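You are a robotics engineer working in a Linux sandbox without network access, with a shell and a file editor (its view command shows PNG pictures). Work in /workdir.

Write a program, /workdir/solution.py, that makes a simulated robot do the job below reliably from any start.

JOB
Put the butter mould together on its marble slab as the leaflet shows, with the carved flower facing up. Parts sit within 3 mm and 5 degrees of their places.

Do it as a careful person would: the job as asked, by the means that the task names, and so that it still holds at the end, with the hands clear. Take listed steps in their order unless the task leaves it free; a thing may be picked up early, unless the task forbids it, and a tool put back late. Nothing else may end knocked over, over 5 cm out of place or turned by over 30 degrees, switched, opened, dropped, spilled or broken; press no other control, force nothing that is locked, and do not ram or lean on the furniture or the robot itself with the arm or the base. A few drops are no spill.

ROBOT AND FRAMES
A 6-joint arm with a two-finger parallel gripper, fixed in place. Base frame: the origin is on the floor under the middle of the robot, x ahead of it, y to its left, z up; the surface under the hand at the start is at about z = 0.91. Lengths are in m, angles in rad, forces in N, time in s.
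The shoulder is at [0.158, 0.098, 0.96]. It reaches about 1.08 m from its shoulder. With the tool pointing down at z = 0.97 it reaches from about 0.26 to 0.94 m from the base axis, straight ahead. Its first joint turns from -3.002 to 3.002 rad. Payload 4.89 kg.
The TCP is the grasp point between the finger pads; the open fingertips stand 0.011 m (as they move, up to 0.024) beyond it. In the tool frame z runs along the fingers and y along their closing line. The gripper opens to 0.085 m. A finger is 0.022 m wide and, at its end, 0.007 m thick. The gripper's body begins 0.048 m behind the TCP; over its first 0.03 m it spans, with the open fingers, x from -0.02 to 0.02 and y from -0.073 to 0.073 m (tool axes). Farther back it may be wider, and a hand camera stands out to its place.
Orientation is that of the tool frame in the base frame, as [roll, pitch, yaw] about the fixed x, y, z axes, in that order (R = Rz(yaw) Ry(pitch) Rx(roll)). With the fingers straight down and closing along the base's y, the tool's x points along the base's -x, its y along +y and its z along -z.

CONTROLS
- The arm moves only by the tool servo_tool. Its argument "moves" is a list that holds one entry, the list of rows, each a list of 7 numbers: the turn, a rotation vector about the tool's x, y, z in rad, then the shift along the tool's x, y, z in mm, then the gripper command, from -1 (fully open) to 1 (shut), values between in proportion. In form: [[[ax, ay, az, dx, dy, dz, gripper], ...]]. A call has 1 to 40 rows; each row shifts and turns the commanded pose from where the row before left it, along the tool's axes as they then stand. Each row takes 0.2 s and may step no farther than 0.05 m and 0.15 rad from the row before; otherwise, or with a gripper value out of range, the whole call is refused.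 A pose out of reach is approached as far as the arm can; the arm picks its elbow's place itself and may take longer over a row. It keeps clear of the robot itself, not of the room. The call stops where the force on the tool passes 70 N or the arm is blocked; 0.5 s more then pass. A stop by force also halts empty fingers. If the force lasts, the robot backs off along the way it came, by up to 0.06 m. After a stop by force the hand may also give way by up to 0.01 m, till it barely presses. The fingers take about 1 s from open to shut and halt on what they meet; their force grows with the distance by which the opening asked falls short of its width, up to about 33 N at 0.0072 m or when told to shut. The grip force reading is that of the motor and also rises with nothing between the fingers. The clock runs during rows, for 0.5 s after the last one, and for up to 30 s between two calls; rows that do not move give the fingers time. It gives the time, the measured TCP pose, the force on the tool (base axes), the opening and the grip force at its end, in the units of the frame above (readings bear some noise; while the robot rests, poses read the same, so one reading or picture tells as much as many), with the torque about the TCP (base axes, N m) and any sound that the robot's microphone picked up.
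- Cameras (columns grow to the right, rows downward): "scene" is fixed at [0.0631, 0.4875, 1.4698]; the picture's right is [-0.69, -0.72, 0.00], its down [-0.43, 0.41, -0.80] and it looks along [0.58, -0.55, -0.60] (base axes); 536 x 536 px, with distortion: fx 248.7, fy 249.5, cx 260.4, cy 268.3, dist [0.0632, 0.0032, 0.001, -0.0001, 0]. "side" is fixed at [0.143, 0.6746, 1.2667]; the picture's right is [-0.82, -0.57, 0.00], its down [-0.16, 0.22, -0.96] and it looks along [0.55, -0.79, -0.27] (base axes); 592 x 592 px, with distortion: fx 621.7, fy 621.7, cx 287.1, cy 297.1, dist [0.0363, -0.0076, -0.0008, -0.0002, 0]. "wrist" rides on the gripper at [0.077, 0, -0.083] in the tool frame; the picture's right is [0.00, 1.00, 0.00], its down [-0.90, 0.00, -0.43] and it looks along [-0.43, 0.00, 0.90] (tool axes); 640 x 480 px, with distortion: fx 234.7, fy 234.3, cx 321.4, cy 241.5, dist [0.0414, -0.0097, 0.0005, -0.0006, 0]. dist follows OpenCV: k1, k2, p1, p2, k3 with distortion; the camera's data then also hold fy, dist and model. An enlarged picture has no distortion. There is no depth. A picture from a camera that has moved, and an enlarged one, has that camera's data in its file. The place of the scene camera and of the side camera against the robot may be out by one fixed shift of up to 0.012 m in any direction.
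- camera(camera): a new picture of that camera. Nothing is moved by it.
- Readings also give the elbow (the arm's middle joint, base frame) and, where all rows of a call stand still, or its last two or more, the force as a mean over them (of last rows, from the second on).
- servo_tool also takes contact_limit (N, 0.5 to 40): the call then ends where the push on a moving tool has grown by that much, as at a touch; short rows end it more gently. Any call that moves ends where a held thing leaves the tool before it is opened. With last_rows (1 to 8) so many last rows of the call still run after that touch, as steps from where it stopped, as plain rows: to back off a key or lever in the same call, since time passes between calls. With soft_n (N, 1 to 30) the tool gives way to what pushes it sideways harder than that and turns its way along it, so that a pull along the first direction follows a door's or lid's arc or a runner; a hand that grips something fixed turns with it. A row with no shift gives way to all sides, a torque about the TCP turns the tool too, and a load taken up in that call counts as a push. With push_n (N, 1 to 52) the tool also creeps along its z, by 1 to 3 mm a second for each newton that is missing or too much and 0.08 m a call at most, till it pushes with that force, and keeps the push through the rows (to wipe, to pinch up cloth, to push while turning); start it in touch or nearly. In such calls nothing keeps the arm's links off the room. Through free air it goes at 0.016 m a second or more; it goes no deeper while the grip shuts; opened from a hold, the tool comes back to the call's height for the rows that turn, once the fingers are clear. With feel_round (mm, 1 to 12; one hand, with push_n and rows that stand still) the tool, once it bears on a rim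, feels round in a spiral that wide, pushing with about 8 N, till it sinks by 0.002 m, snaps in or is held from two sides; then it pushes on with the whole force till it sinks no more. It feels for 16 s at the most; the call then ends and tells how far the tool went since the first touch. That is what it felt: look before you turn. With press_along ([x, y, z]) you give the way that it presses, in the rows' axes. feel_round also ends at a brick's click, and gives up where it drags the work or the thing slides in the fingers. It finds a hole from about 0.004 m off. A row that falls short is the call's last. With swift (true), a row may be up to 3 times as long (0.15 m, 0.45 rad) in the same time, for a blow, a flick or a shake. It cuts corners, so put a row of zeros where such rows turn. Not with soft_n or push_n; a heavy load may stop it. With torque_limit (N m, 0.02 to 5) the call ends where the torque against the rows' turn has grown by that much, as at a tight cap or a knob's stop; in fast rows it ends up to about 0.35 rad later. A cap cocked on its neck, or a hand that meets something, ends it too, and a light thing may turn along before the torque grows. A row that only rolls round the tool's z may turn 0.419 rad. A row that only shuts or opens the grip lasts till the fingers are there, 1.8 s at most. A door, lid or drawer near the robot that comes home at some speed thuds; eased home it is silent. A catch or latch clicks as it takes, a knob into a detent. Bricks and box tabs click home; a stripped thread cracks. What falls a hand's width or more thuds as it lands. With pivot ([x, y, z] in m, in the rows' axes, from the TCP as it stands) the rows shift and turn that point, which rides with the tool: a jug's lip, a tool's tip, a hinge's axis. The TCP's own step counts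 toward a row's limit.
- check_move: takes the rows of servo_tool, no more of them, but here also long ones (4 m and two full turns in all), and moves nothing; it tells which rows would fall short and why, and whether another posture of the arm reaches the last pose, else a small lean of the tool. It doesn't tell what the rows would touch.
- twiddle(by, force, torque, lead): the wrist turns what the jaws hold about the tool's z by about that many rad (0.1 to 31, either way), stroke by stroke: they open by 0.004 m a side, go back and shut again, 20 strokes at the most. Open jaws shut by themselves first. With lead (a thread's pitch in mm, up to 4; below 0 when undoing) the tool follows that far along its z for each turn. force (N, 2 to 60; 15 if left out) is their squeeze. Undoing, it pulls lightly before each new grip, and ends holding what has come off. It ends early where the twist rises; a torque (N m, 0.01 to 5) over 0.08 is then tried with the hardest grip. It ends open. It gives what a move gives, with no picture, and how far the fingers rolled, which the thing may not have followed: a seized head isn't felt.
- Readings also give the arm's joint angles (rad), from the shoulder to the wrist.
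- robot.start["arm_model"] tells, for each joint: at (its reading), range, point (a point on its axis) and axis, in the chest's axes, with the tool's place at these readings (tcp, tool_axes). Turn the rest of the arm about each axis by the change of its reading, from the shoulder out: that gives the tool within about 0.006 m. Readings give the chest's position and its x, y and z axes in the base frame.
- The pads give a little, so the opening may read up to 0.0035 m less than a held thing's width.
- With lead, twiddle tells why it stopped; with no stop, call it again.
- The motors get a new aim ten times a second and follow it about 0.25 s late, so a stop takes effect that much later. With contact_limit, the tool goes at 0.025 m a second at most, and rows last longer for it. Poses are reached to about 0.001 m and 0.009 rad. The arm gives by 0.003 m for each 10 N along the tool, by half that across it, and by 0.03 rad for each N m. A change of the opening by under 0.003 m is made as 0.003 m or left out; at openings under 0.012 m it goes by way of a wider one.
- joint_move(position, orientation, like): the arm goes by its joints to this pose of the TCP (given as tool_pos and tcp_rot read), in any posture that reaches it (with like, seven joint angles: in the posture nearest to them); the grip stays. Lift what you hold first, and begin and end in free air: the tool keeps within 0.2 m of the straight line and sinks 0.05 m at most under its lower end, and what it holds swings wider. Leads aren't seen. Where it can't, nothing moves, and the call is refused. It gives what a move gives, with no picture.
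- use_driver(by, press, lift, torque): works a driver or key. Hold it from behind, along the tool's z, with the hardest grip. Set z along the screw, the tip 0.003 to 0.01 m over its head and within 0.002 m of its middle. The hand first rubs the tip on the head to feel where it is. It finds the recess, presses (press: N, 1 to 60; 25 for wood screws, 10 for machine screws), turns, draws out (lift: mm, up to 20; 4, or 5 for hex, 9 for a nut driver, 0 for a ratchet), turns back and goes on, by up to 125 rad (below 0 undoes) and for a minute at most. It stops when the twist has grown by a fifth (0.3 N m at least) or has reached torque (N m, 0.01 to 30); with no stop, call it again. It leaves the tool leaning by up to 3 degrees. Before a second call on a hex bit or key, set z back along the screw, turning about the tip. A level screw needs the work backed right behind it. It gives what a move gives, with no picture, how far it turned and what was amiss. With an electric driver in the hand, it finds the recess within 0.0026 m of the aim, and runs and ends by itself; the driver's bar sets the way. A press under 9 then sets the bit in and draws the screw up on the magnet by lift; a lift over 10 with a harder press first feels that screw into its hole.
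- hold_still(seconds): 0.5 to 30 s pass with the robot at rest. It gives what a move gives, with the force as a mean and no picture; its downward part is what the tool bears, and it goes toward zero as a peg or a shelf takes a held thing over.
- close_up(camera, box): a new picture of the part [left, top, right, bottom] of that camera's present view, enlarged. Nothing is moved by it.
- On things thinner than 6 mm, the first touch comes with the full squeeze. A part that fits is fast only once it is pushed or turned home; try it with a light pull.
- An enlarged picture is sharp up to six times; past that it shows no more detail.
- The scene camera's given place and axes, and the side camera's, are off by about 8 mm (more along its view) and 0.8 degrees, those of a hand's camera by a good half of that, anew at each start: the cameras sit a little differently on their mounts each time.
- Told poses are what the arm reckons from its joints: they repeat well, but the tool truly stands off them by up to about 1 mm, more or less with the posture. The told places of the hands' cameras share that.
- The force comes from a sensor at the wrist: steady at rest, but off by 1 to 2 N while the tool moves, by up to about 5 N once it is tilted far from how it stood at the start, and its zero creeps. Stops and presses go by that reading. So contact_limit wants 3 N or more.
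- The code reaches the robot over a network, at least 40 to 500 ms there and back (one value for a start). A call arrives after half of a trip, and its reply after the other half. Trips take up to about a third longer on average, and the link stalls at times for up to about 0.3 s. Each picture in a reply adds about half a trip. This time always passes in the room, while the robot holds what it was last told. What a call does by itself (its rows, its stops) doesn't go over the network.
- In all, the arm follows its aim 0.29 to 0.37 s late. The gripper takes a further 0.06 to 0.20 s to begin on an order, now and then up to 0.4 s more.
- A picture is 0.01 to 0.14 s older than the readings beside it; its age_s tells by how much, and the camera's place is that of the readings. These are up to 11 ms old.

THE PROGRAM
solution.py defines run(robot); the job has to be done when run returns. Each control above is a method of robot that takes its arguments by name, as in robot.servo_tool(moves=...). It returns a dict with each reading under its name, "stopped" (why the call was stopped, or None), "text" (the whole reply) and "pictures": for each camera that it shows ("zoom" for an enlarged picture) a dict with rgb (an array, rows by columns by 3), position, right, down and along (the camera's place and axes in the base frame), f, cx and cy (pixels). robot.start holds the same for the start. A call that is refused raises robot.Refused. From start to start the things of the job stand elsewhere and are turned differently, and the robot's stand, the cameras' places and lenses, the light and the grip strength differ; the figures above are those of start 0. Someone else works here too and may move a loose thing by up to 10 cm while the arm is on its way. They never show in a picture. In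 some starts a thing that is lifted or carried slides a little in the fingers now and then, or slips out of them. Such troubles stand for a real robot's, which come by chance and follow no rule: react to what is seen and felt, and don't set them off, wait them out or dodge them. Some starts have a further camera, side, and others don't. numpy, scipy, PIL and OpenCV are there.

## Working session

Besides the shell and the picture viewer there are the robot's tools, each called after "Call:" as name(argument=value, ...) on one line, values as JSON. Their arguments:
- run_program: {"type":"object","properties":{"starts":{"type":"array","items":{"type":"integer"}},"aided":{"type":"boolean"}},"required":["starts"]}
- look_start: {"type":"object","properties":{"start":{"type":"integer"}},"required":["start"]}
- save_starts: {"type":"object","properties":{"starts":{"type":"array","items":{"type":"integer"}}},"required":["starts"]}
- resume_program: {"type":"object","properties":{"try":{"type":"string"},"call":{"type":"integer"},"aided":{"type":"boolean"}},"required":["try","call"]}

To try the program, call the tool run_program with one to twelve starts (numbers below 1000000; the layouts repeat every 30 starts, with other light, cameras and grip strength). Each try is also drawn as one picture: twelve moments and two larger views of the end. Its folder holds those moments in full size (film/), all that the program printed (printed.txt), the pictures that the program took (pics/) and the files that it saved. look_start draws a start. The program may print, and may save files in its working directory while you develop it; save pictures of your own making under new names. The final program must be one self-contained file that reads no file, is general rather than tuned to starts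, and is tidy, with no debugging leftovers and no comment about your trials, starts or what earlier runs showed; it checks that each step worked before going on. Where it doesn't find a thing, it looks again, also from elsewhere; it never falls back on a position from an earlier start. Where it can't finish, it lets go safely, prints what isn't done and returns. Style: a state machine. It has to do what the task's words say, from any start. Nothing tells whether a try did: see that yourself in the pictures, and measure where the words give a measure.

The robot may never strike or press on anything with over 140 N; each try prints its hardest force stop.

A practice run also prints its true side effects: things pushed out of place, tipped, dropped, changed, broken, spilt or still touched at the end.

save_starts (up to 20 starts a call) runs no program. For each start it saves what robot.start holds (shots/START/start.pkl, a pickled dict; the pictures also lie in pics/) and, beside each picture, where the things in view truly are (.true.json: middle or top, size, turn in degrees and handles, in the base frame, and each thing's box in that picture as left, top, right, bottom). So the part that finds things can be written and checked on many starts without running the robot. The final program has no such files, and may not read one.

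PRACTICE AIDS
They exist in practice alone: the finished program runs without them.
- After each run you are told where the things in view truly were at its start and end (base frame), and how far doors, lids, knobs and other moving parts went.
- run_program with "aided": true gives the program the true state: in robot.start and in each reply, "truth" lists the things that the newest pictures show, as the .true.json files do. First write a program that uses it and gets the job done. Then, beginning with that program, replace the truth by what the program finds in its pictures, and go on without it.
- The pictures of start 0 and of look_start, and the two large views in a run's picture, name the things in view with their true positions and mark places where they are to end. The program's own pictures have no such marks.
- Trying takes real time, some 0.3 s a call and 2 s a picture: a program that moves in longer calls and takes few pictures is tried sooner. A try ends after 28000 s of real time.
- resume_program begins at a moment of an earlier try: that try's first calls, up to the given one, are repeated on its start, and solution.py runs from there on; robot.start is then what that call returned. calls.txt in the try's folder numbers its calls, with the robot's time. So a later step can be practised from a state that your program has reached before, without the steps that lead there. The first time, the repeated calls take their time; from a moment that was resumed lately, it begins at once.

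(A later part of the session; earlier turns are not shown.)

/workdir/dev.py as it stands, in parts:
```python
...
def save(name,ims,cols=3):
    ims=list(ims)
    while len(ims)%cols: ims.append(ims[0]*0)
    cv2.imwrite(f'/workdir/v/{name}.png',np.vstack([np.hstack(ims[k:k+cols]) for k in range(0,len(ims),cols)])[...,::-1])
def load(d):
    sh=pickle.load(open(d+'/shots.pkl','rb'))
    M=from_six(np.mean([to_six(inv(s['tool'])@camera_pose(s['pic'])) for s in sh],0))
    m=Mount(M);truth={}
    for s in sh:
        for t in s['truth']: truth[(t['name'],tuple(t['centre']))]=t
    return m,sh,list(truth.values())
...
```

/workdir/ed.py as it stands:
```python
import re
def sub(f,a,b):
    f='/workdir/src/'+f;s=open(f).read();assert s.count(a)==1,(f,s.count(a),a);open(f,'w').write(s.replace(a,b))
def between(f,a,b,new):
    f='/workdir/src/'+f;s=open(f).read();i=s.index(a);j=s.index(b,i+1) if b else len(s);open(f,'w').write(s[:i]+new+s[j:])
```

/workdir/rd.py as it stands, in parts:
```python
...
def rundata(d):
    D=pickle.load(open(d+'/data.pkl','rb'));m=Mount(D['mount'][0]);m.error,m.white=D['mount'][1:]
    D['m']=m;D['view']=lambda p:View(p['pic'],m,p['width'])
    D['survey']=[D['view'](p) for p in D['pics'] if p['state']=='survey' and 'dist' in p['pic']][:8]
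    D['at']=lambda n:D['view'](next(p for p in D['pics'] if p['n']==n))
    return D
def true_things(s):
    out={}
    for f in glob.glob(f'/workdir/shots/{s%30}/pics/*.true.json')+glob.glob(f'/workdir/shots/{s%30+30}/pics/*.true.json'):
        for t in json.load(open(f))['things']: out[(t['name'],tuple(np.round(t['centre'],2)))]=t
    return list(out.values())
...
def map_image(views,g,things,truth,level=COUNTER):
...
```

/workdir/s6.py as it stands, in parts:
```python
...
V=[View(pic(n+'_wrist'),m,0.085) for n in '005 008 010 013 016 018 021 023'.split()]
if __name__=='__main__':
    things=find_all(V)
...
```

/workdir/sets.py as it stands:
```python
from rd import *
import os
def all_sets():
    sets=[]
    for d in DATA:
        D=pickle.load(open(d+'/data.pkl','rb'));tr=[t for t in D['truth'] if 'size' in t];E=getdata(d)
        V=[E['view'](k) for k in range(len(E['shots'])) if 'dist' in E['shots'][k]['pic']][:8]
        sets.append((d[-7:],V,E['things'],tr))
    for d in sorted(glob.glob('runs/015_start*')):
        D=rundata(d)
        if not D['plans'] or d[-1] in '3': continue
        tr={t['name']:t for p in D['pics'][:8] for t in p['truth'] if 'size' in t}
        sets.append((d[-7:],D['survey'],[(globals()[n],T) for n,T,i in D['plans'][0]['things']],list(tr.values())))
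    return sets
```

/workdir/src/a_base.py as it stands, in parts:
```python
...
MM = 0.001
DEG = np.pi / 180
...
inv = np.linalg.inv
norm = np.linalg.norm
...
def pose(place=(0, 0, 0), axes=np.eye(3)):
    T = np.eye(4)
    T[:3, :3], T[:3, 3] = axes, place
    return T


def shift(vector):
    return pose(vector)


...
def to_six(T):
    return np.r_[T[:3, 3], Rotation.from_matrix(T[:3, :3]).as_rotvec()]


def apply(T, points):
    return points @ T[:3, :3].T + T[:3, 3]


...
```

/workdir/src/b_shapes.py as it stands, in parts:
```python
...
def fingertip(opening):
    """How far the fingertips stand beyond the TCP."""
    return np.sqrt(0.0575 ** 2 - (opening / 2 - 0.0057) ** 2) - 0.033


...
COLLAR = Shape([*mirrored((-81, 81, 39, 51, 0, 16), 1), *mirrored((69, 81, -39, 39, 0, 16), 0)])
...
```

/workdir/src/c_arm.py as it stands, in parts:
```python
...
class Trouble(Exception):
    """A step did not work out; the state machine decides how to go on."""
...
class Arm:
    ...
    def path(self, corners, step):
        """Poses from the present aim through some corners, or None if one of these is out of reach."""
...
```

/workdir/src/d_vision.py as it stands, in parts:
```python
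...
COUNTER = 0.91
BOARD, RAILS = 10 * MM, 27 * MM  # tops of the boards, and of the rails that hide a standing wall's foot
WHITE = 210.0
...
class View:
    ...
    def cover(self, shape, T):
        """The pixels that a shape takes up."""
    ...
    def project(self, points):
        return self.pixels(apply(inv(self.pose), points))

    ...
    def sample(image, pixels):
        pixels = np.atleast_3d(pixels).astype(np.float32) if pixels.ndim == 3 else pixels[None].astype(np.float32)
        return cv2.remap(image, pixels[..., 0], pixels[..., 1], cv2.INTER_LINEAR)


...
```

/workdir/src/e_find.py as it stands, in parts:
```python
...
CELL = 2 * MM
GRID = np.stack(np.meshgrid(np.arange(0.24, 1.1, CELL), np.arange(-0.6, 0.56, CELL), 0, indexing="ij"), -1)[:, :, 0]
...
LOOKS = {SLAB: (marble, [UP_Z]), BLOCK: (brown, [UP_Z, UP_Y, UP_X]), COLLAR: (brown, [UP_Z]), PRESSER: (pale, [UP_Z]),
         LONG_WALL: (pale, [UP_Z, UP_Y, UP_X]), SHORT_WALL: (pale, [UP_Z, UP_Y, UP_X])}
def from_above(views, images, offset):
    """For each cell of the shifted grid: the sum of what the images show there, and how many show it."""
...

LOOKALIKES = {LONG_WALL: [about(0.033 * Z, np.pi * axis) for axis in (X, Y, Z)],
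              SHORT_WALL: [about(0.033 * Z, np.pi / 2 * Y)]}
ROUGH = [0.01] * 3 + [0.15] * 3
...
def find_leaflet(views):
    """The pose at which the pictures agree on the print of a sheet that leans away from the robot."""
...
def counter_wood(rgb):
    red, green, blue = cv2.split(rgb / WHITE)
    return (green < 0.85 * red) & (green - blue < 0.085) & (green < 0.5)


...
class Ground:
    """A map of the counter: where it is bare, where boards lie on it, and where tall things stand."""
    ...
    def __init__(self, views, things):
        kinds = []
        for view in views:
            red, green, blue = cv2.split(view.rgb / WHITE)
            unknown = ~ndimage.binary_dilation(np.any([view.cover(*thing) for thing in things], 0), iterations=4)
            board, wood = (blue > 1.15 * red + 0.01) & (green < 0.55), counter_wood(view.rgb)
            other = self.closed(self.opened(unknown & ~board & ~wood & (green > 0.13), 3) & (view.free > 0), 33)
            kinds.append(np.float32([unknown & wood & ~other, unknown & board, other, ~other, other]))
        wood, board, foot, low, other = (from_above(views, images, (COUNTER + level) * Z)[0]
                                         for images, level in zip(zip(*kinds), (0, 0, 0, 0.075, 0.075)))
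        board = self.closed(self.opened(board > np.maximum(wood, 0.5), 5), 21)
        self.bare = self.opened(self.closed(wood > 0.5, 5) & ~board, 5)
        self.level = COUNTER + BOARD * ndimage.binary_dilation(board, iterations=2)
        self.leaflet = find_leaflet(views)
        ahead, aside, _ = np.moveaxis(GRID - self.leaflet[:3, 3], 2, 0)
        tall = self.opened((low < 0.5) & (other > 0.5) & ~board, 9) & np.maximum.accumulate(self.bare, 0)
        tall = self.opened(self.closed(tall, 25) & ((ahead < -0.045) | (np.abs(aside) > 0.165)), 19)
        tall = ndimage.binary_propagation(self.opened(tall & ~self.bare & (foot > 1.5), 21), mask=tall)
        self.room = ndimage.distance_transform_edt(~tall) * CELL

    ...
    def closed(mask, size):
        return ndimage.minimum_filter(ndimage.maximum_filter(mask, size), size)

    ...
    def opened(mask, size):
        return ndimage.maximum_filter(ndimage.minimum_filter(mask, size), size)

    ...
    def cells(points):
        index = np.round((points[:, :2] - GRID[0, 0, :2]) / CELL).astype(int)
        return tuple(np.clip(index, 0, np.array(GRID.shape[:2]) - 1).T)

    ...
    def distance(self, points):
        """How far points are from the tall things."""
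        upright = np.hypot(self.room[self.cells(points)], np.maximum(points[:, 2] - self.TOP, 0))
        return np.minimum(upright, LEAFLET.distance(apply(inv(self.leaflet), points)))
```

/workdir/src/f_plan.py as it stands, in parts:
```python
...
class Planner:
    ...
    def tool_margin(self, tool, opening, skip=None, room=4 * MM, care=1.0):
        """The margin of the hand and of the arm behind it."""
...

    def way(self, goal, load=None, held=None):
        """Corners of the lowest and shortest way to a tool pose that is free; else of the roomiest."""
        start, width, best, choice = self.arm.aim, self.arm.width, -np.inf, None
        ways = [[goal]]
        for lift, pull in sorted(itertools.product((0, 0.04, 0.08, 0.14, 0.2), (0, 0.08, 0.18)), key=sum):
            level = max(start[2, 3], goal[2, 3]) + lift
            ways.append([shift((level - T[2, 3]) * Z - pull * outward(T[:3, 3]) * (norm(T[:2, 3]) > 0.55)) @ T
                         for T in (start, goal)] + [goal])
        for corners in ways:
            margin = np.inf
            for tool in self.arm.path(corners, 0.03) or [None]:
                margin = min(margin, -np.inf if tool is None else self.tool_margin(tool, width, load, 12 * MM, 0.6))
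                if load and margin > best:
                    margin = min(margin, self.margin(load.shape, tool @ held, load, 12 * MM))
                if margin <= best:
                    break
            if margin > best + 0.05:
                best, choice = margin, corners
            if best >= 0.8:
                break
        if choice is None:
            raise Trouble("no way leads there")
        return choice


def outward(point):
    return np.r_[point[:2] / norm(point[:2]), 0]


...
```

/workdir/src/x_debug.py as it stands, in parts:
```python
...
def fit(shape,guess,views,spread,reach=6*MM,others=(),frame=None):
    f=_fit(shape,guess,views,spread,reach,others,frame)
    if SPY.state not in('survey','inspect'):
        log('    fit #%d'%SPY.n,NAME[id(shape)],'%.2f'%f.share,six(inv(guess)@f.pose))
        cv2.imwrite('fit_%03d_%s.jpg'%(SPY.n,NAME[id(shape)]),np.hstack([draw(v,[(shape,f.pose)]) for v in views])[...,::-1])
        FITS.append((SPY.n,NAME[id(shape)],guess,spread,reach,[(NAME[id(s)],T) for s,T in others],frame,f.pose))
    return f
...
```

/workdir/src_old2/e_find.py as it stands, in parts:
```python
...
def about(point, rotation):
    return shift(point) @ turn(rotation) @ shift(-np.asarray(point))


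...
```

View /workdir/v/a.png

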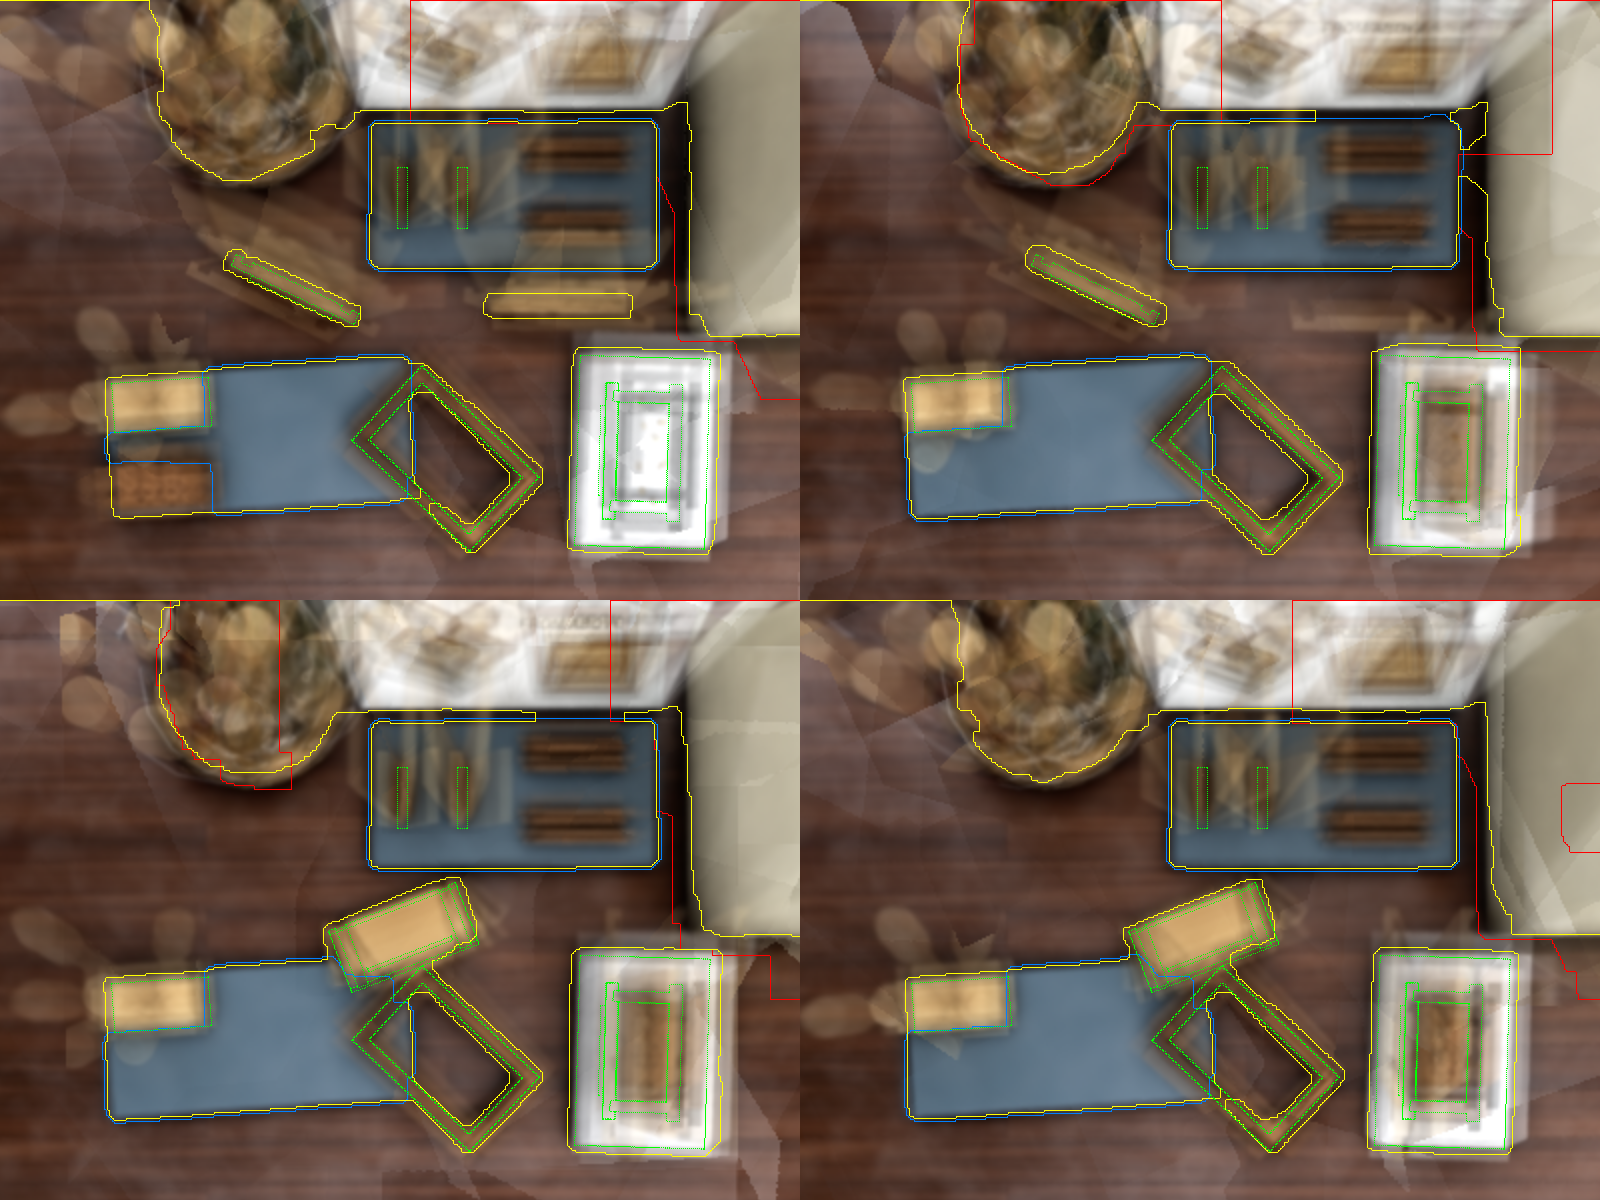

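```bash
cd /workdir && cp -r src src_old3 && python3 - <<'E'
from ed import *
between('e_find.py','class Ground:','    @staticmethod\n    def closed','''class Ground:
    """A map of the counter: where it is bare, where boards lie on it, and where tall things stand."""

    TOP = COUNTER + 0.23

    def __init__(self, views, things):
        kinds = []
        for view in views:
            red, green, blue = cv2.split(view.rgb / WHITE)
            unknown = ~ndimage.binary_dilation(np.any([view.cover(*thing) for thing in things], 0), iterations=4)
            board, wood = (blue > 1.15 * red + 0.01) & (green < 0.55), counter_wood(view.rgb)
            other = self.closed(self.opened(unknown & ~board & ~wood, 3) & (view.free > 0), 33)
            kinds.append(np.float32([unknown & wood & ~other, unknown & board, other, ~other, other]))
        wood, board, foot, low, other = (from_above(views, images, (COUNTER + level) * Z)[0]
                                         for images, level in zip(zip(*kinds), (0, 0, 0, 0.06, 0.06)))
        board = self.closed(self.opened(board > np.maximum(wood, 0.5), 5), 21)
        self.bare = self.opened(self.closed(wood > 0.5, 5) & ~board, 5)
        self.level = COUNTER + BOARD * ndimage.binary_dilation(board, iterations=2)
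        self.leaflet = find_leaflet(views)
        ahead, aside, _ = np.moveaxis(GRID - self.leaflet[:3, 3], 2, 0)
        tall = (foot > 2 * wood + 0.5) & (other > 2 * low) & ~board & np.maximum.accumulate(self.bare, 0)
        tall = self.opened(self.closed(tall, 7) & ((ahead < -0.045) | (np.abs(aside) > 0.165)), 21)
        self.room = np.maximum(ndimage.distance_transform_edt(~tall) * CELL - 10 * MM, 0)

''')
E
cat > sets2.py <<'E'
from sets import *
def more_sets():
    out=[]
    for d in sorted(glob.glob('runs/01[789]_start*')+glob.glob('runs/02*_start*')):
        if not os.path.exists(d+'/data.pkl'): continue
        D=rundata(d)
        if not D['plans']: continue
        P=D['plans'][0];V=[D['view'](p) for p in D['pics'] if p['state']=='survey' and 'dist' in p['pic'] and p['n']<=P['n']][-8:]
        out.append((d[5:8]+'_'+d.split('start')[1],V,[(globals()[n],T) for n,T,i in P['things']],true_things(int(d.split('start')[1]))))
    return out
if __name__=='__main__':
    S=more_sets()+all_sets();ims=[]
    for name,V,things,tr in S:
        g=Ground(V,things);im=cv2.resize(map_image(V,g,things,[t for t in tr if 'size' in t and t['size'][2]>.06]),None,fx=.34,fy=.34,interpolation=cv2.INTER_AREA)
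        m=cv2.resize((g.room==0).astype(np.uint8)[::-1,::-1],im.shape[1::-1],interpolation=0);cs,_=cv2.findContours(m,cv2.RETR_LIST,1);cv2.drawContours(im,cs,-1,(255,0,0),1)
        cv2.putText(im,name,(3,285),0,.5,(255,255,0));ims.append(im)
    save('a',ims[:16],4);save('b',ims[16:],4);print(len(ims))
E
time python3 sets2.py
```

```text
33
real	1m34.611s
user	1m28.909s
sys	0m10.057s
```

View /workdir/v/a.png

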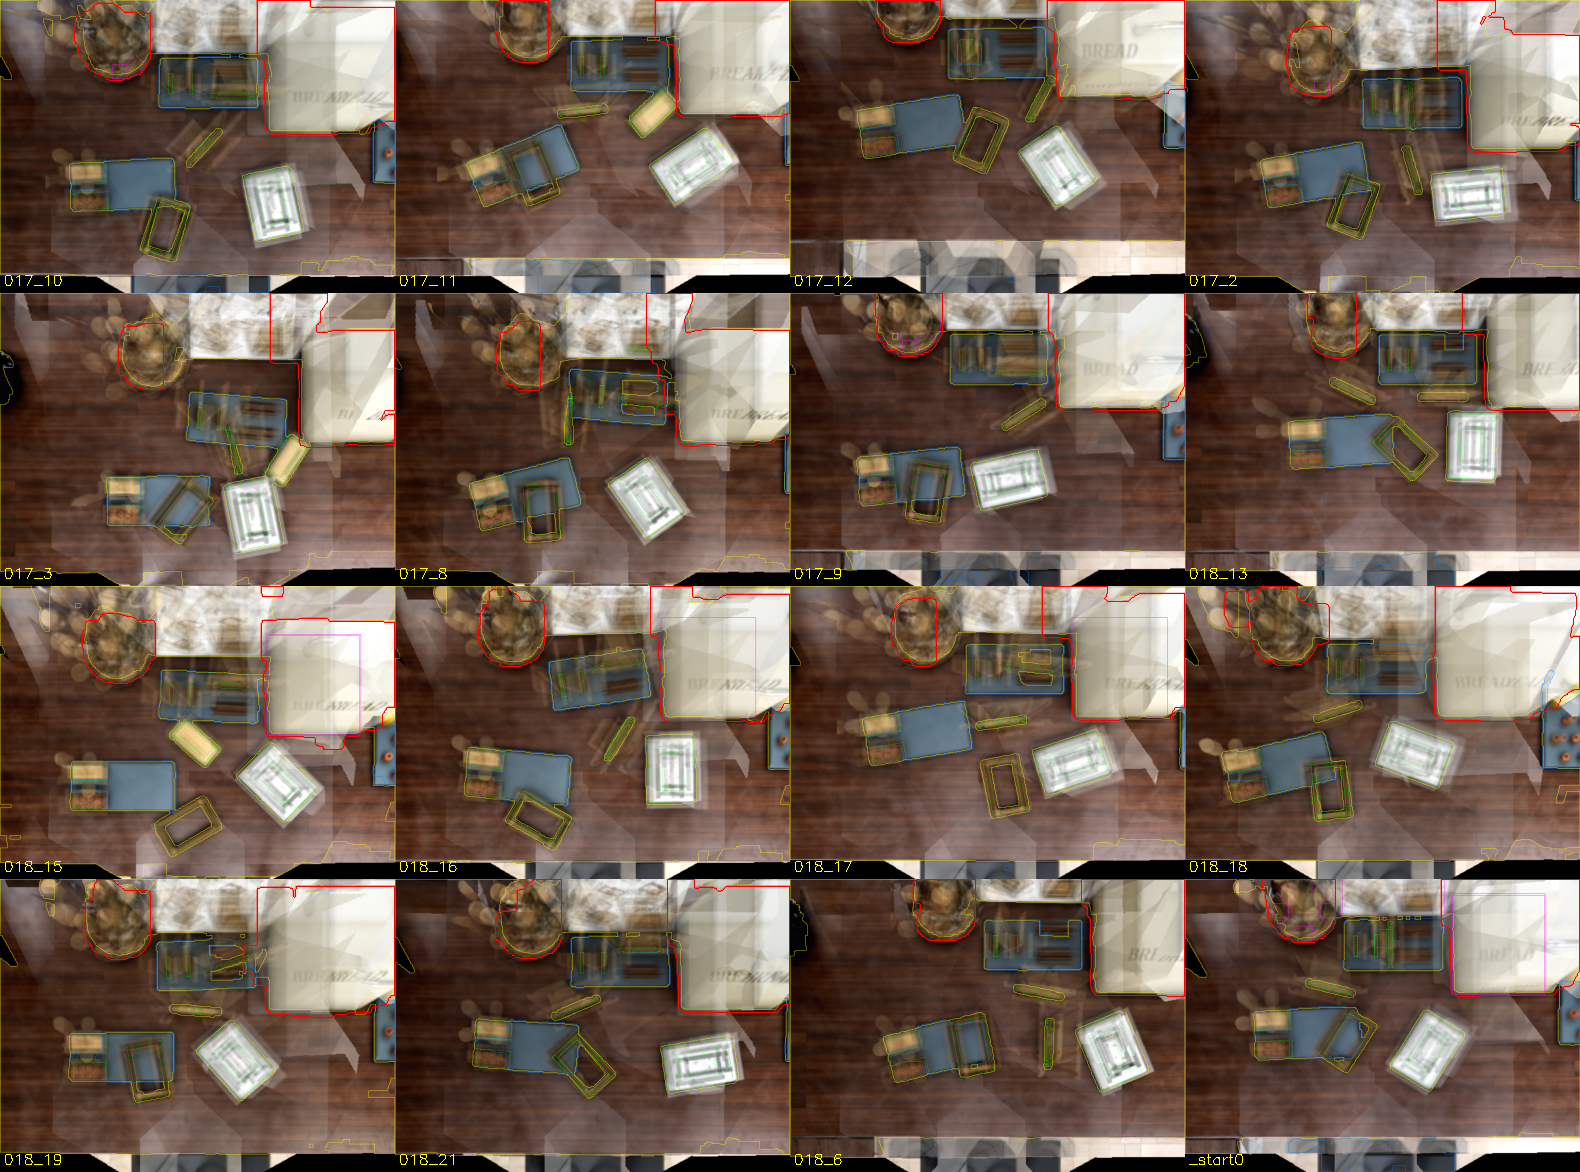

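View /workdir/v/b.png

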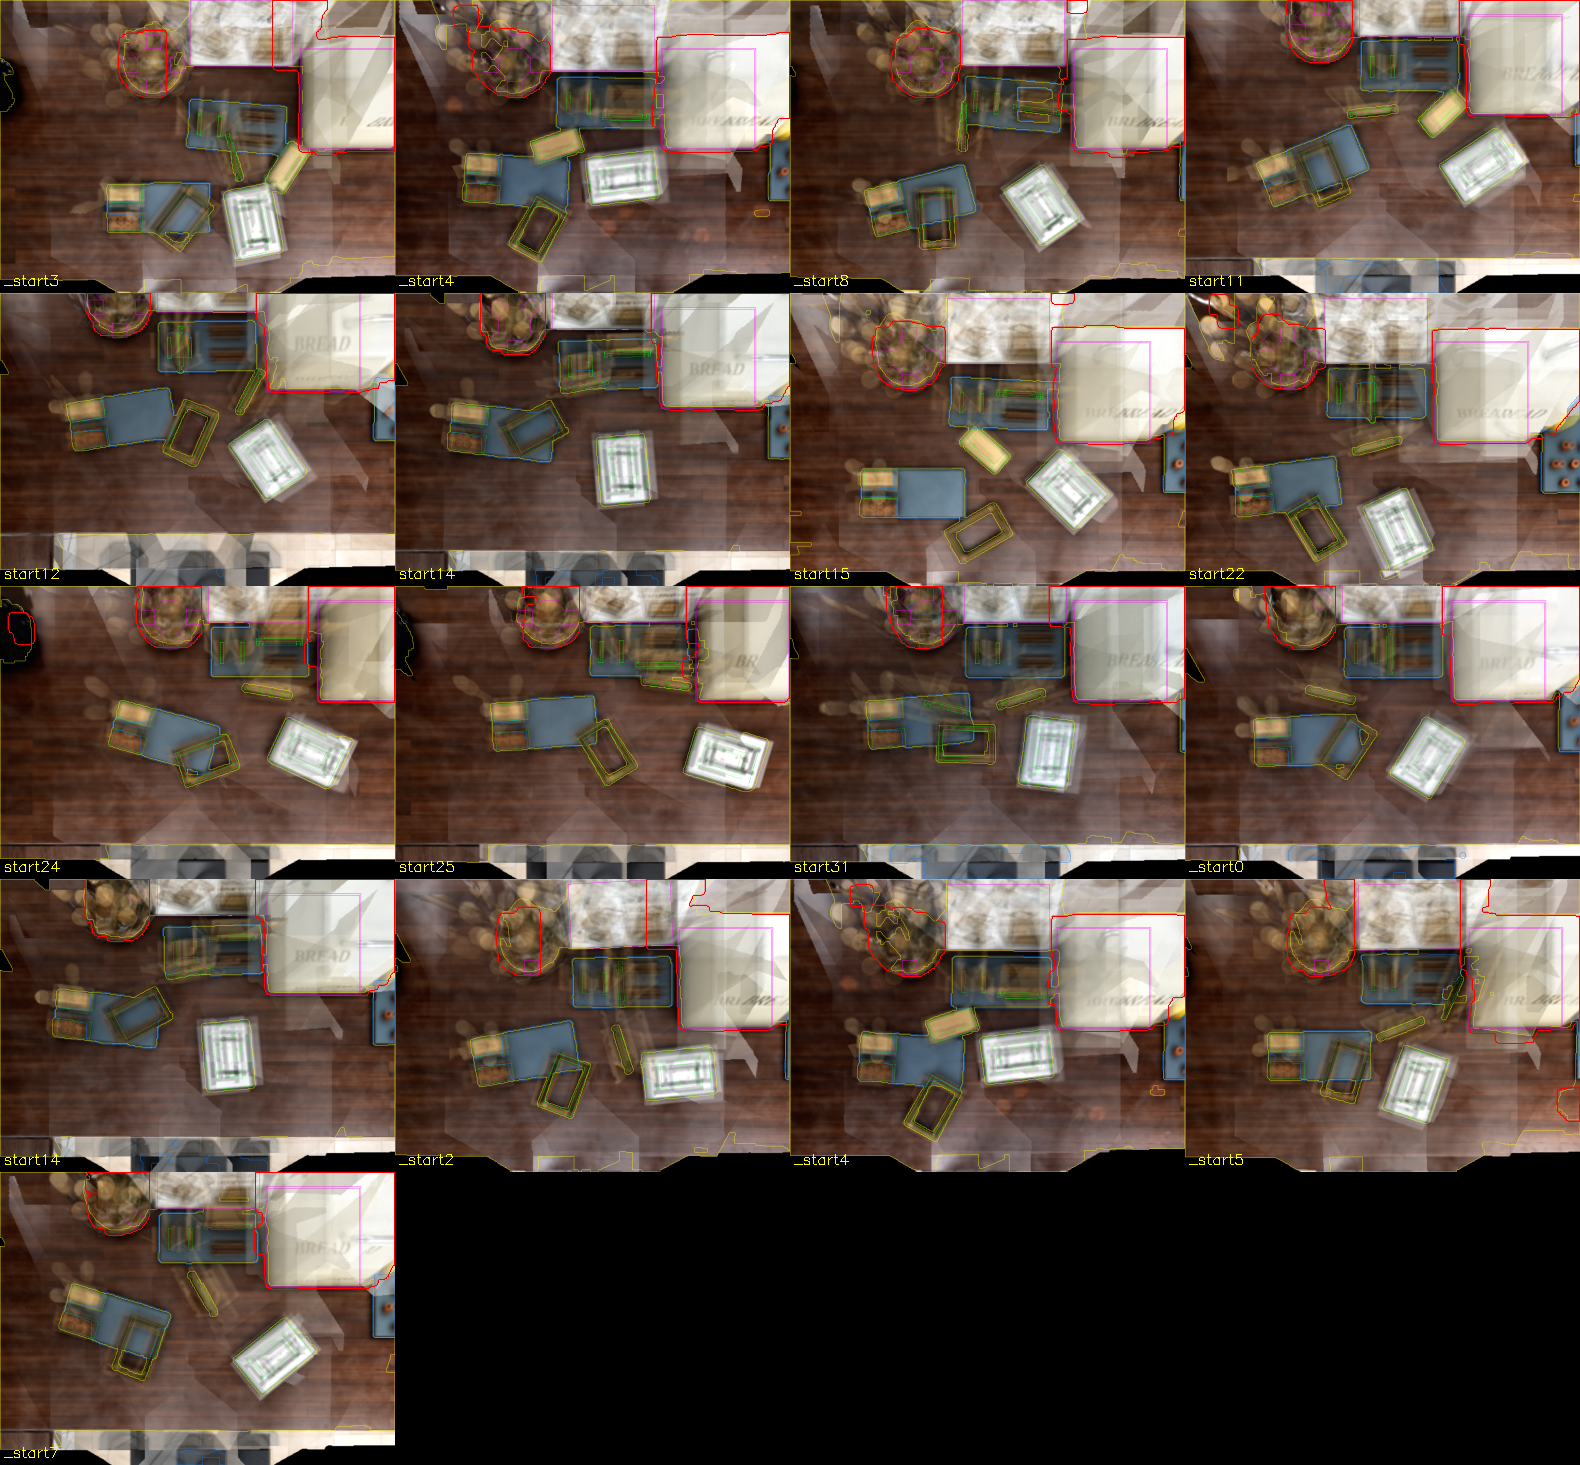

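```bash
cd /workdir && python3 - <<'E'
from ed import *
sub('e_find.py','self.opened(unknown & ~board & ~wood, 3)','self.opened(unknown & ~board & ~wood & (green > 0.13), 3)')
E
cat > t_g.py <<'E'
from sets2 import *
S=more_sets()+all_sets();ims=[]
for name,V,things,tr in S:
    g=Ground(V,things)
    near=[round(g.distance(apply(T,s.skin)).min()/MM) for s,T in things]
    print(name,near,'area',(g.room==0).sum())
    if name in('017_8','018_19','start25','018_13','017_2','_start5'):
        ims.append(cv2.resize(map_image(V,g,things,[]),None,fx=.45,fy=.45,interpolation=cv2.INTER_AREA))
        m=cv2.resize((g.room==0).astype(np.uint8)[::-1,::-1],ims[-1].shape[1::-1],interpolation=0);cs,_=cv2.findContours(m,cv2.RETR_LIST,1);cv2.drawContours(ims[-1],cs,-1,(255,0,0),1)
save('a',ims[:6],3)
E
python3 t_g.py
```

```text
017_10 [96, 314, 328, 246, 131, 24, 57, 57] area 47404
017_11 [36, 234, 341, 270, 2, 157, 56, 56] area 37644
017_12 [83, 165, 272, 191, 39, 10, 72, 71] area 33330
017_2 [50, 235, 258, 183, 41, 165, 76, 75] area 41861
017_3 [134, 276, 344, 262, 182, 0, 116, 146] area 36647
017_8 [104, 273, 335, 256, 36, 85, 79, -2] area 39357
017_9 [140, 310, 374, 293, 40, 32, 59, 59] area 41418
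018_13 [12, 204, 267, 187, 62, 52, 58, 58] area 31876
018_15 [22, 263, 320, 238, 36, 144, 79, 87] area 42910
018_16 [46, 364, 333, 249, 56, 81, 80, 112] area 45969
018_17 [32, 200, 226, 150, 140, 56, 78, 78] area 40304
018_18 [56, 294, 330, 253, 159, 42, 56, 56] area 51998
018_19 [100, 253, 304, 222, 134, 7, 62, 67] area 46931
018_21 [72, 249, 273, 191, 169, 39, 56, 57] area 41128
018_6 [52, 232, 343, 265, 88, 146, 93, 63] area 32178
_start0 [84, 219, 286, 204, 18, 110, 59, 55] area 41896
_start3 [136, 273, 342, 260, 182, 0, 109, 146] area 36724
_start4 [34, 292, 260, 178, 32, 133, 65, 64] area 41699
_start8 [104, 274, 333, 258, 36, 54, 81, 62] area 38133
start11 [36, 232, 339, 270, 0, 158, 55, 53] area 37989
start12 [83, 165, 272, 190, 39, 12, 71, 73] area 33381
start14 [100, 154, 244, 164, 140, 24, 75, 74] area 41459
start15 [23, 263, 319, 239, 142, 36, 87, 79] area 42235
start22 [166, 316, 310, 231, 98, 36, 57, 52] area 46482
start24 [85, 278, 261, 180, 80, 46, 57, 58] area 28610
start25 [77, 248, 245, 165, 28, 53, 53, 50] area 30786
start31 [60, 228, 238, 158, 152, 82, 56, 56] area 37795
_start0 [82, 218, 284, 204, 110, 19, 59, 59] area 41938
start14 [101, 155, 244, 162, 141, 25, 76, 74] area 41143
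_start2 [50, 236, 256, 179, 41, 167, 75, 74] area 41141
_start4 [34, 290, 258, 177, 32, 131, 63, 64] area 43065
_start5 [108, 191, 252, 171, 31, 136, 58, 58] area 44286
_start7 [86, 240, 252, 169, 164, 36, 57, 58] area 41232
```

View /workdir/v/a.png

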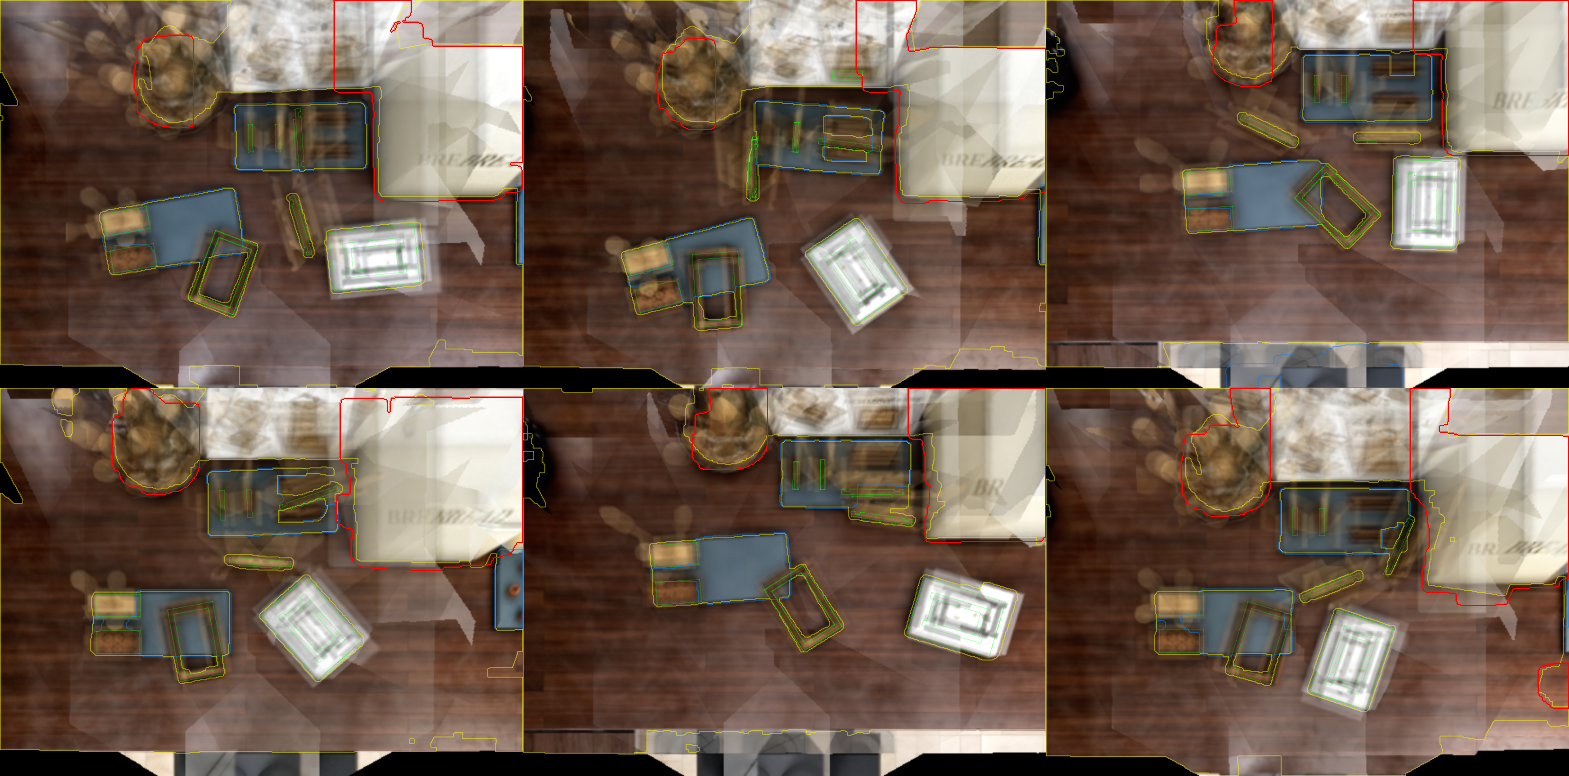

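```bash
cd /workdir && python3 - <<'E'
from ed import *
sub('e_find.py','''        self.room = np.maximum(ndimage.distance_transform_edt(~tall) * CELL - 10 * MM, 0)
''','''        self.room = (ndimage.distance_transform_edt(~tall) - ndimage.distance_transform_edt(tall)) * CELL - 10 * MM
''')
sub('e_find.py','''        upright = np.hypot(self.room[self.cells(points)], np.maximum(points[:, 2] - self.TOP, 0))
''','''        gaps = np.c_[self.room[self.cells(points)], points[:, 2] - self.TOP]
        upright = norm(np.maximum(gaps, 0), axis=1) + np.minimum(gaps.max(1), 0)
''')
between('f_plan.py','    def way(self','def outward','''    def way(self, goal, load=None, held=None):
        """Corners of the lowest and shortest way to a tool pose that is free; else of the least cramped."""
        start, best, choice = self.arm.aim, np.inf, None
        ways = [[goal]]
        for lift, pull in sorted(itertools.product((0, 0.04, 0.08, 0.14, 0.2), (0, 0.08, 0.18)), key=sum):
            level = max(start[2, 3], goal[2, 3]) + lift
            ways.append([shift((level - T[2, 3]) * Z - pull * outward(T[:3, 3]) * (norm(T[:2, 3]) > 0.55)) @ T
                         for T in (start, goal)] + [goal])
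        for corners in ways:
            path = self.arm.path(corners, 0.03)
            cramp = 0 if path else np.inf
            for tool in itertools.takewhile(lambda _: cramp < best, path or []):
                margin = self.tool_margin(tool, self.arm.width, load, 12 * MM, 0.6)
                if load:
                    margin = min(margin, self.margin(load.shape, tool @ held, load, 12 * MM))
                cramp += max(0.8 - margin, 0) ** 2
            if cramp < best - 0.05:
                best, choice = cramp, corners
            if best < 0.05:
                break
        if choice is None:
            raise Trouble("no way leads there")
        return choice


''')
E
cat > t_c.py <<'E'
from rd import *
D=rundata('runs/018_start21')
f=next(f for f in D['fits'] if f[0]==244);v=D['at'](244)
guess=f[2];held=inv(v.tool)@guess;print(to_six(held))
pads=(fingertip(.012)-5*MM)*Z;res=[]
for roll in range(-40,41,8):
  for pitch in (-12,-6,0,6,12):
    g=v.tool@about(pads,np.array([roll,pitch,0])*DEG)@held
    r=fit(COLLAR,g,[v],[3*MM,1*MM,3*MM,.1,.1,.02],6*MM,frame=v.tool@shift(pads));res.append(r)
res.sort(key=lambda r:-r.evidence)
for r in res[:3]:
    s=to_six(shift(-pads)@inv(v.tool)@r.pose@inv(held)@shift(pads));print('%.2f'%r.share,s[:3]/MM,s[3:]/DEG)
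print(v.tool[2,:3],v.tool[:3,3])
E
python3 t_c.py; sed -n '/^carry.*/,$p' runs/017_start12/log.txt | grep -B6 -A4 TROUBLE | cut -c1-200 | head -30
```

```text
[ 0.   -0.04  0.04 -3.11 -0.    0.41]
0.94 [-0.12 -0.09  3.58] [-6.13  4.4   3.01]
0.94 [-0.14 -0.07  3.43] [-6.2   4.41  3.03]
0.93 [-0.05 -0.12  4.57] [-5.63  4.6   3.01]
[-0.26 -0.01 -0.97] [ 0.51 -0.34  1.06]
    #116 t343 5  [ 0.27 -1.31 -0.2  -0.16 -0.13  0.5 ] F [ 0.3 -0.6  0.1] M [0.   0.01 0.  ] w10.0 
    #117 t345 5   F [-0.8 -1.4 -1.3] M [ 0.17 -0.16  0.02] w10.0 
    #118 t347 5   F [ 0.2 -1.3 -0.4] M [0.16 0.01 0.02] w10.0 
carry #118 t347 SHORT_WALL
    fit #120 SHORT_WALL 0.87 [-0.3   0.39  0.08  0.13  0.02 -0.09]
    fit #121 SLAB 0.58 [-0.01 -1.68  0.14  0.02  0.01 -0.01]
  TROUBLE the slab is no longer where it was seen
recover #121 t355 SHORT_WALL
    #122 t358 5  [-55.17 -30.53 124.07   0.24  -0.23 -89.86] F [1.6 1.1 1.2] M [-0.11  0.22 -0.08] w10.0 
    #123 t360 5  [-55.78 -30.13 178.87   0.24  -0.23 -89.86] F [1.3 1.  1.5] M [-0.07  0.17 -0.06] w10.0 
set_down #123 t360 SHORT_WALL
```

```bash
cd /workdir && python3 - <<'E'
from ed import *
sub('e_find.py','''LOOKALIKES = {''','''def tumbled(shape, views, others):
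    """Rough poses, tilted any way, in which a shape fills a space that the pictures show in its colour, best first."""
    colour, step = LOOKS[shape][0], 2 * CELL
    unknown = [~np.any([view.cover(other, T) & (LOOKS[other][0] is colour) for other, T in others], 0) for view in views]
    images = [np.dstack([colour(view.rgb) * mask, mask]).astype(np.float32) for view, mask in zip(views, unknown)]
    cells = GRID[::2, ::2, None] + (COUNTER + np.arange(0, 0.16, step))[:, None] * Z
    sums = 0
    for view, image in zip(views, images):
        sums += view.sample(image * view.free[..., None], view.project(cells.reshape(len(cells), -1, 3)))
    space = ndimage.gaussian_filter(((sums[..., 0] / (sums[..., 1] + 0.7)) ** 2).reshape(cells.shape[:3]), 0.6)
    space = np.pad(space, 1)
    lattice = np.mgrid[-14:15, -14:15, -14:15].reshape(3, -1).T * 7 * MM
    depth, random = shape.distance(lattice + shape.middle), np.random.default_rng(0)
    inside, around = (random.choice(lattice[mask], 120) for mask in (depth < -MM, np.abs(depth - 9 * MM) < 4 * MM))

    def score(places, turns):
        points = np.vstack([inside, around]) @ turns.inv().as_matrix() + places[:, None]
        index = np.clip(np.round((points - cells[0, 0, 0]) / step).astype(int) + 1, 0, np.array(space.shape) - 1)
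        values = space[tuple(np.moveaxis(index, 2, 0))]
        return values[:, :120].mean(1) - values[:, 120:].mean(1)

    chances = np.maximum(space - ndimage.uniform_filter(space, 9), 0)[1:-1, 1:-1, 1:-1].ravel().astype(float) ** 2
    places = cells.reshape(-1, 3)[random.choice(len(chances), 12000, p=chances / chances.sum())]
    turns = Rotation.from_quat(random.normal(size=(12000, 4)))
    places = places - turns.apply(random.choice(inside, 12000))
    scores = score(places, turns)
    for size in np.geomspace(1, 0.12, 70):
        kept = np.argsort(-scores)[:max(int(0.9 * len(scores)), 150) if len(scores) <= 2500 else 2500]
        places, turns, scores = places[kept], turns[kept], scores[kept]
        moved = places + random.normal(0, size * 8 * MM, places.shape)
        turned = Rotation.from_rotvec(random.normal(0, size * 0.25, places.shape)) * turns
        trials = score(moved, turned)
        better = (trials > scores)[:, None]
        places, scores = np.where(better, moved, places), np.maximum(trials, scores)
        turns = Rotation.from_quat(np.where(better, turned.as_quat(), turns.as_quat()))
    return [(scores[k], pose(places[k], turns[k].as_matrix()) @ shift(-shape.middle)) for k in np.argsort(-scores)]


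LOOKALIKES = {''')
E
cat > t_t.py <<'E'
from rd import *
def surveys(D):
    P=[p for p in D['pics'] if p['state']=='survey' and 'dist' in p['pic']];out=[];last=-99
    for p in P:
        if p['n']-last>3 or len(out[-1])==8: out.append([])
        out[-1].append(p);last=p['n']
    return out
def things_at(D,n):
    P=[P for P in D['plans'] if P['n']<=n][-1];return [(globals()[a],T) for k,(a,T,i) in enumerate(P['things']) if k!=P['part']]
def distinct(shape,cands,n):
    out=[]
    for sc,T in cands:
        if all(np.abs(shape.distance(apply(inv(U)@T,shape.skin[::9]))).max()>8*MM for _,U in out): out.append((sc,T))
        if len(out)==n: break
    return out
if __name__=='__main__':
  D=rundata(sys.argv[1]);shape=globals()[sys.argv[2]]
  for S in surveys(D):
    if not int(sys.argv[3])<=S[0]['n']<=int(sys.argv[4]): continue
    V=[D['view'](p) for p in S];oth=things_at(D,S[0]['n']);t=time.time()
    c=distinct(shape,tumbled(shape,V,oth),6);print(S[0]['n'],len(V),'%.1fs'%(time.time()-t))
    for sc,T in c[:4]:
        f=fit(shape,T,V,ROUGH,8*MM,oth);print('   %.2f'%sc,apply(T,shape.middle)/MM,T[2,:3],'-> %.2f'%f.share,apply(f.pose,shape.middle)/MM,f.pose[2,:3])
E
python3 t_t.py runs/018_start21 COLLAR 248 340; python3 t_t.py runs/018_start13 LONG_WALL 138 170;  python3 t_t.py runs/017_start8 SHORT_WALL 145 225
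```

```text
252 8 1.8s
   0.28 [ 662.2  -242.56  943.64] [-0.02  0.51  0.86] -> 0.87 [ 663.93 -240.22  944.56] [0.   0.54 0.84]
   0.24 [ 658.44 -241.14  953.5 ] [ 0.03 -0.42 -0.91] -> 0.87 [ 663.92 -240.2   944.59] [ 0.   -0.54 -0.84]
   0.24 [ 659.55 -237.04  957.38] [-0.18 -0.45  0.88] -> 0.64 [ 660.35 -240.72  950.17] [-0.09 -0.53  0.85]
   0.23 [ 655.55 -235.82  957.78] [-0.02 -0.26  0.97] -> 0.63 [ 659.95 -240.85  950.84] [-0.   -0.39  0.92]
272 7 1.6s
   0.36 [ 658.38 -239.3   951.48] [-0.03  0.53 -0.85] -> 0.68 [ 660.28 -240.23  950.68] [-0.08  0.54 -0.84]
   0.36 [ 661.43 -237.55  948.74] [-0.06 -0.47  0.88] -> 0.91 [ 663.95 -239.91  945.15] [-0.   -0.54  0.84]
   0.27 [ 662.35 -235.62  937.48] [ 0.16 -0.58  0.8 ] -> 0.91 [ 663.95 -239.91  945.1 ] [-0.   -0.54  0.84]
   0.22 [ 689.23 -248.11  930.97] [-0.12  0.99 -0.09] -> 0.31 [ 686.85 -243.77  935.11] [-0.16  0.97 -0.16]
294 8 1.8s
   0.22 [ 661.69 -209.34  944.9 ] [-0.01 -0.58  0.81] -> 0.48 [ 662.15 -209.22  943.84] [-0.01 -0.53  0.85]
   0.20 [ 682.51 -244.25  930.88] [ 0.01  0.96 -0.29] -> 0.35 [ 678.94 -243.38  929.62] [-0.1   0.9  -0.41]
   0.20 [ 683.72 -240.03  931.03] [-0.01 -0.91  0.4 ] -> 0.41 [ 672.09 -239.25  935.28] [ 0.01 -0.75  0.67]
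   0.19 [ 697.93 -227.73 1020.66] [-0.23 -0.97 -0.07] -> 0.34 [ 697.   -231.63 1021.26] [-0.13 -0.99 -0.05]
314 8 1.8s
   0.29 [ 655.54 -238.26  948.67] [ 0.    0.54 -0.84] -> 0.64 [ 659.26 -240.43  950.94] [-0.08  0.59 -0.8 ]
   0.26 [ 658.71 -241.01  950.05] [0.08 0.4  0.92] -> 0.85 [ 663.95 -240.18  944.53] [0.01 0.54 0.84]
   0.19 [ 621.22 -196.59  996.57] [-0.72  0.61 -0.33] -> 0.38 [ 621.76 -201.05  995.71] [-0.69  0.62 -0.37]
   0.18 [ 649.14 -211.73  919.03] [ 0.77 -0.01 -0.64] -> 0.40 [ 651.29 -210.97  913.68] [ 0.75 -0.02 -0.66]
337 7 1.6s
   0.34 [ 664.03 -242.39  947.68] [0.03 0.58 0.81] -> 0.89 [ 663.9  -239.75  945.17] [0.   0.54 0.84]
   0.32 [ 661.76 -243.82  950.58] [ 0.   -0.56 -0.83] -> 0.89 [ 663.9  -239.75  945.18] [ 0.   -0.54 -0.84]
   0.29 [ 658.39 -236.64  951.98] [0.02 0.41 0.91] -> 0.70 [ 660.07 -239.84  950.93] [0.08 0.54 0.84]
   0.28 [ 661.38 -237.58  937.08] [ 0.15 -0.53  0.84] -> 0.89 [ 663.9  -239.75  945.14] [-0.   -0.54  0.84]
144 8 1.7s
   0.50 [766.32 -38.15 919.03] [-0.04  1.    0.09] -> 0.75 [765.23 -41.5  927.82] [0.   0.95 0.33]
   0.50 [767.48 -46.39 919.74] [-0.05  1.    0.08] -> 0.74 [765.24 -41.53 927.81] [0.   0.95 0.32]
   0.49 [769.07 -50.97 919.26] [-0.01  1.   -0.03] -> 0.75 [765.25 -41.51 927.87] [-0.    0.95 -0.32]
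   0.48 [773.16 -62.62 918.77] [-0.02  1.    0.08] -> 0.57 [772.17 -59.48 927.69] [-0.    0.95  0.32]
168 8 1.7s
   0.49 [767.18 -46.61 919.29] [-0.    1.    0.07] -> 0.76 [765.26 -41.47 928.08] [0.   0.94 0.34]
   0.48 [762.09 -34.34 919.48] [ 0.04  1.   -0.08] -> 0.79 [765.27 -41.46 928.11] [-0.    0.94 -0.34]
   0.48 [764.09 -40.21 920.02] [-0.01  1.   -0.06] -> 0.79 [765.27 -41.47 928.11] [-0.    0.94 -0.34]
   0.48 [773.21 -49.56 918.9 ] [0.01 1.   0.07] -> 0.76 [765.26 -41.48 928.08] [0.   0.94 0.34]
149 7 1.5s
   0.57 [795.75 -73.72 939.98] [-0.01  1.   -0.  ] -> 0.84 [796.03 -72.82 939.15] [-0.03  1.    0.03]
   0.56 [798.48 -73.53 938.7 ] [-0.11  0.98  0.14] -> 0.82 [796.55 -73.19 939.03] [-0.06  1.    0.06]
   0.56 [795.98 -74.67 925.5 ] [ 0.02 -0.83 -0.56] -> 0.44 [797.02 -72.13 921.65] [ 0.04 -0.83 -0.55]
   0.56 [802.49 -65.98 925.98] [ 0.58 -0.81 -0.01] -> 0.59 [803.96 -68.2  928.38] [ 0.49 -0.87  0.  ]
175 8 1.7s
   0.59 [798.81 -59.36 922.67] [ 0.47 -0.88 -0.02] -> 0.92 [803.62 -54.67 935.84] [ 0.05 -1.    0.01]
   0.58 [806.43 -54.97 924.29] [-0.33 -0.92 -0.23] -> 0.61 [803.78 -55.06 936.16] [-0.2  -0.96 -0.19]
   0.58 [811.5  -56.17 921.15] [ 0.01 -1.    0.01] -> 0.64 [804.45 -56.37 933.99] [ 0.06 -0.99 -0.09]
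   0.58 [804.22 -54.11 920.09] [-0.04 -1.    0.07] -> 0.63 [804.22 -56.39 933.44] [-0.09 -0.99  0.12]
203 8 1.7s
   0.43 [822.32 -53.47 933.3 ] [-0.01 -0.52  0.85] -> 0.32 [820.73 -55.91 935.55] [ 0.01 -0.55  0.84]
   0.43 [823.25 -57.63 930.77] [ 0.75 -0.66  0.06] -> 0.46 [830.49 -57.58 917.53] [ 0.72 -0.7   0.03]
   0.42 [821.56 -56.87 931.86] [-0.27 -0.47 -0.84] -> 0.34 [822.09 -55.65 932.45] [-0.3  -0.56 -0.77]
   0.41 [828.16 -54.22 927.19] [ 0.01 -0.81  0.59] -> 0.50 [836.48 -57.29 923.62] [ 0.01 -0.87  0.49]
```

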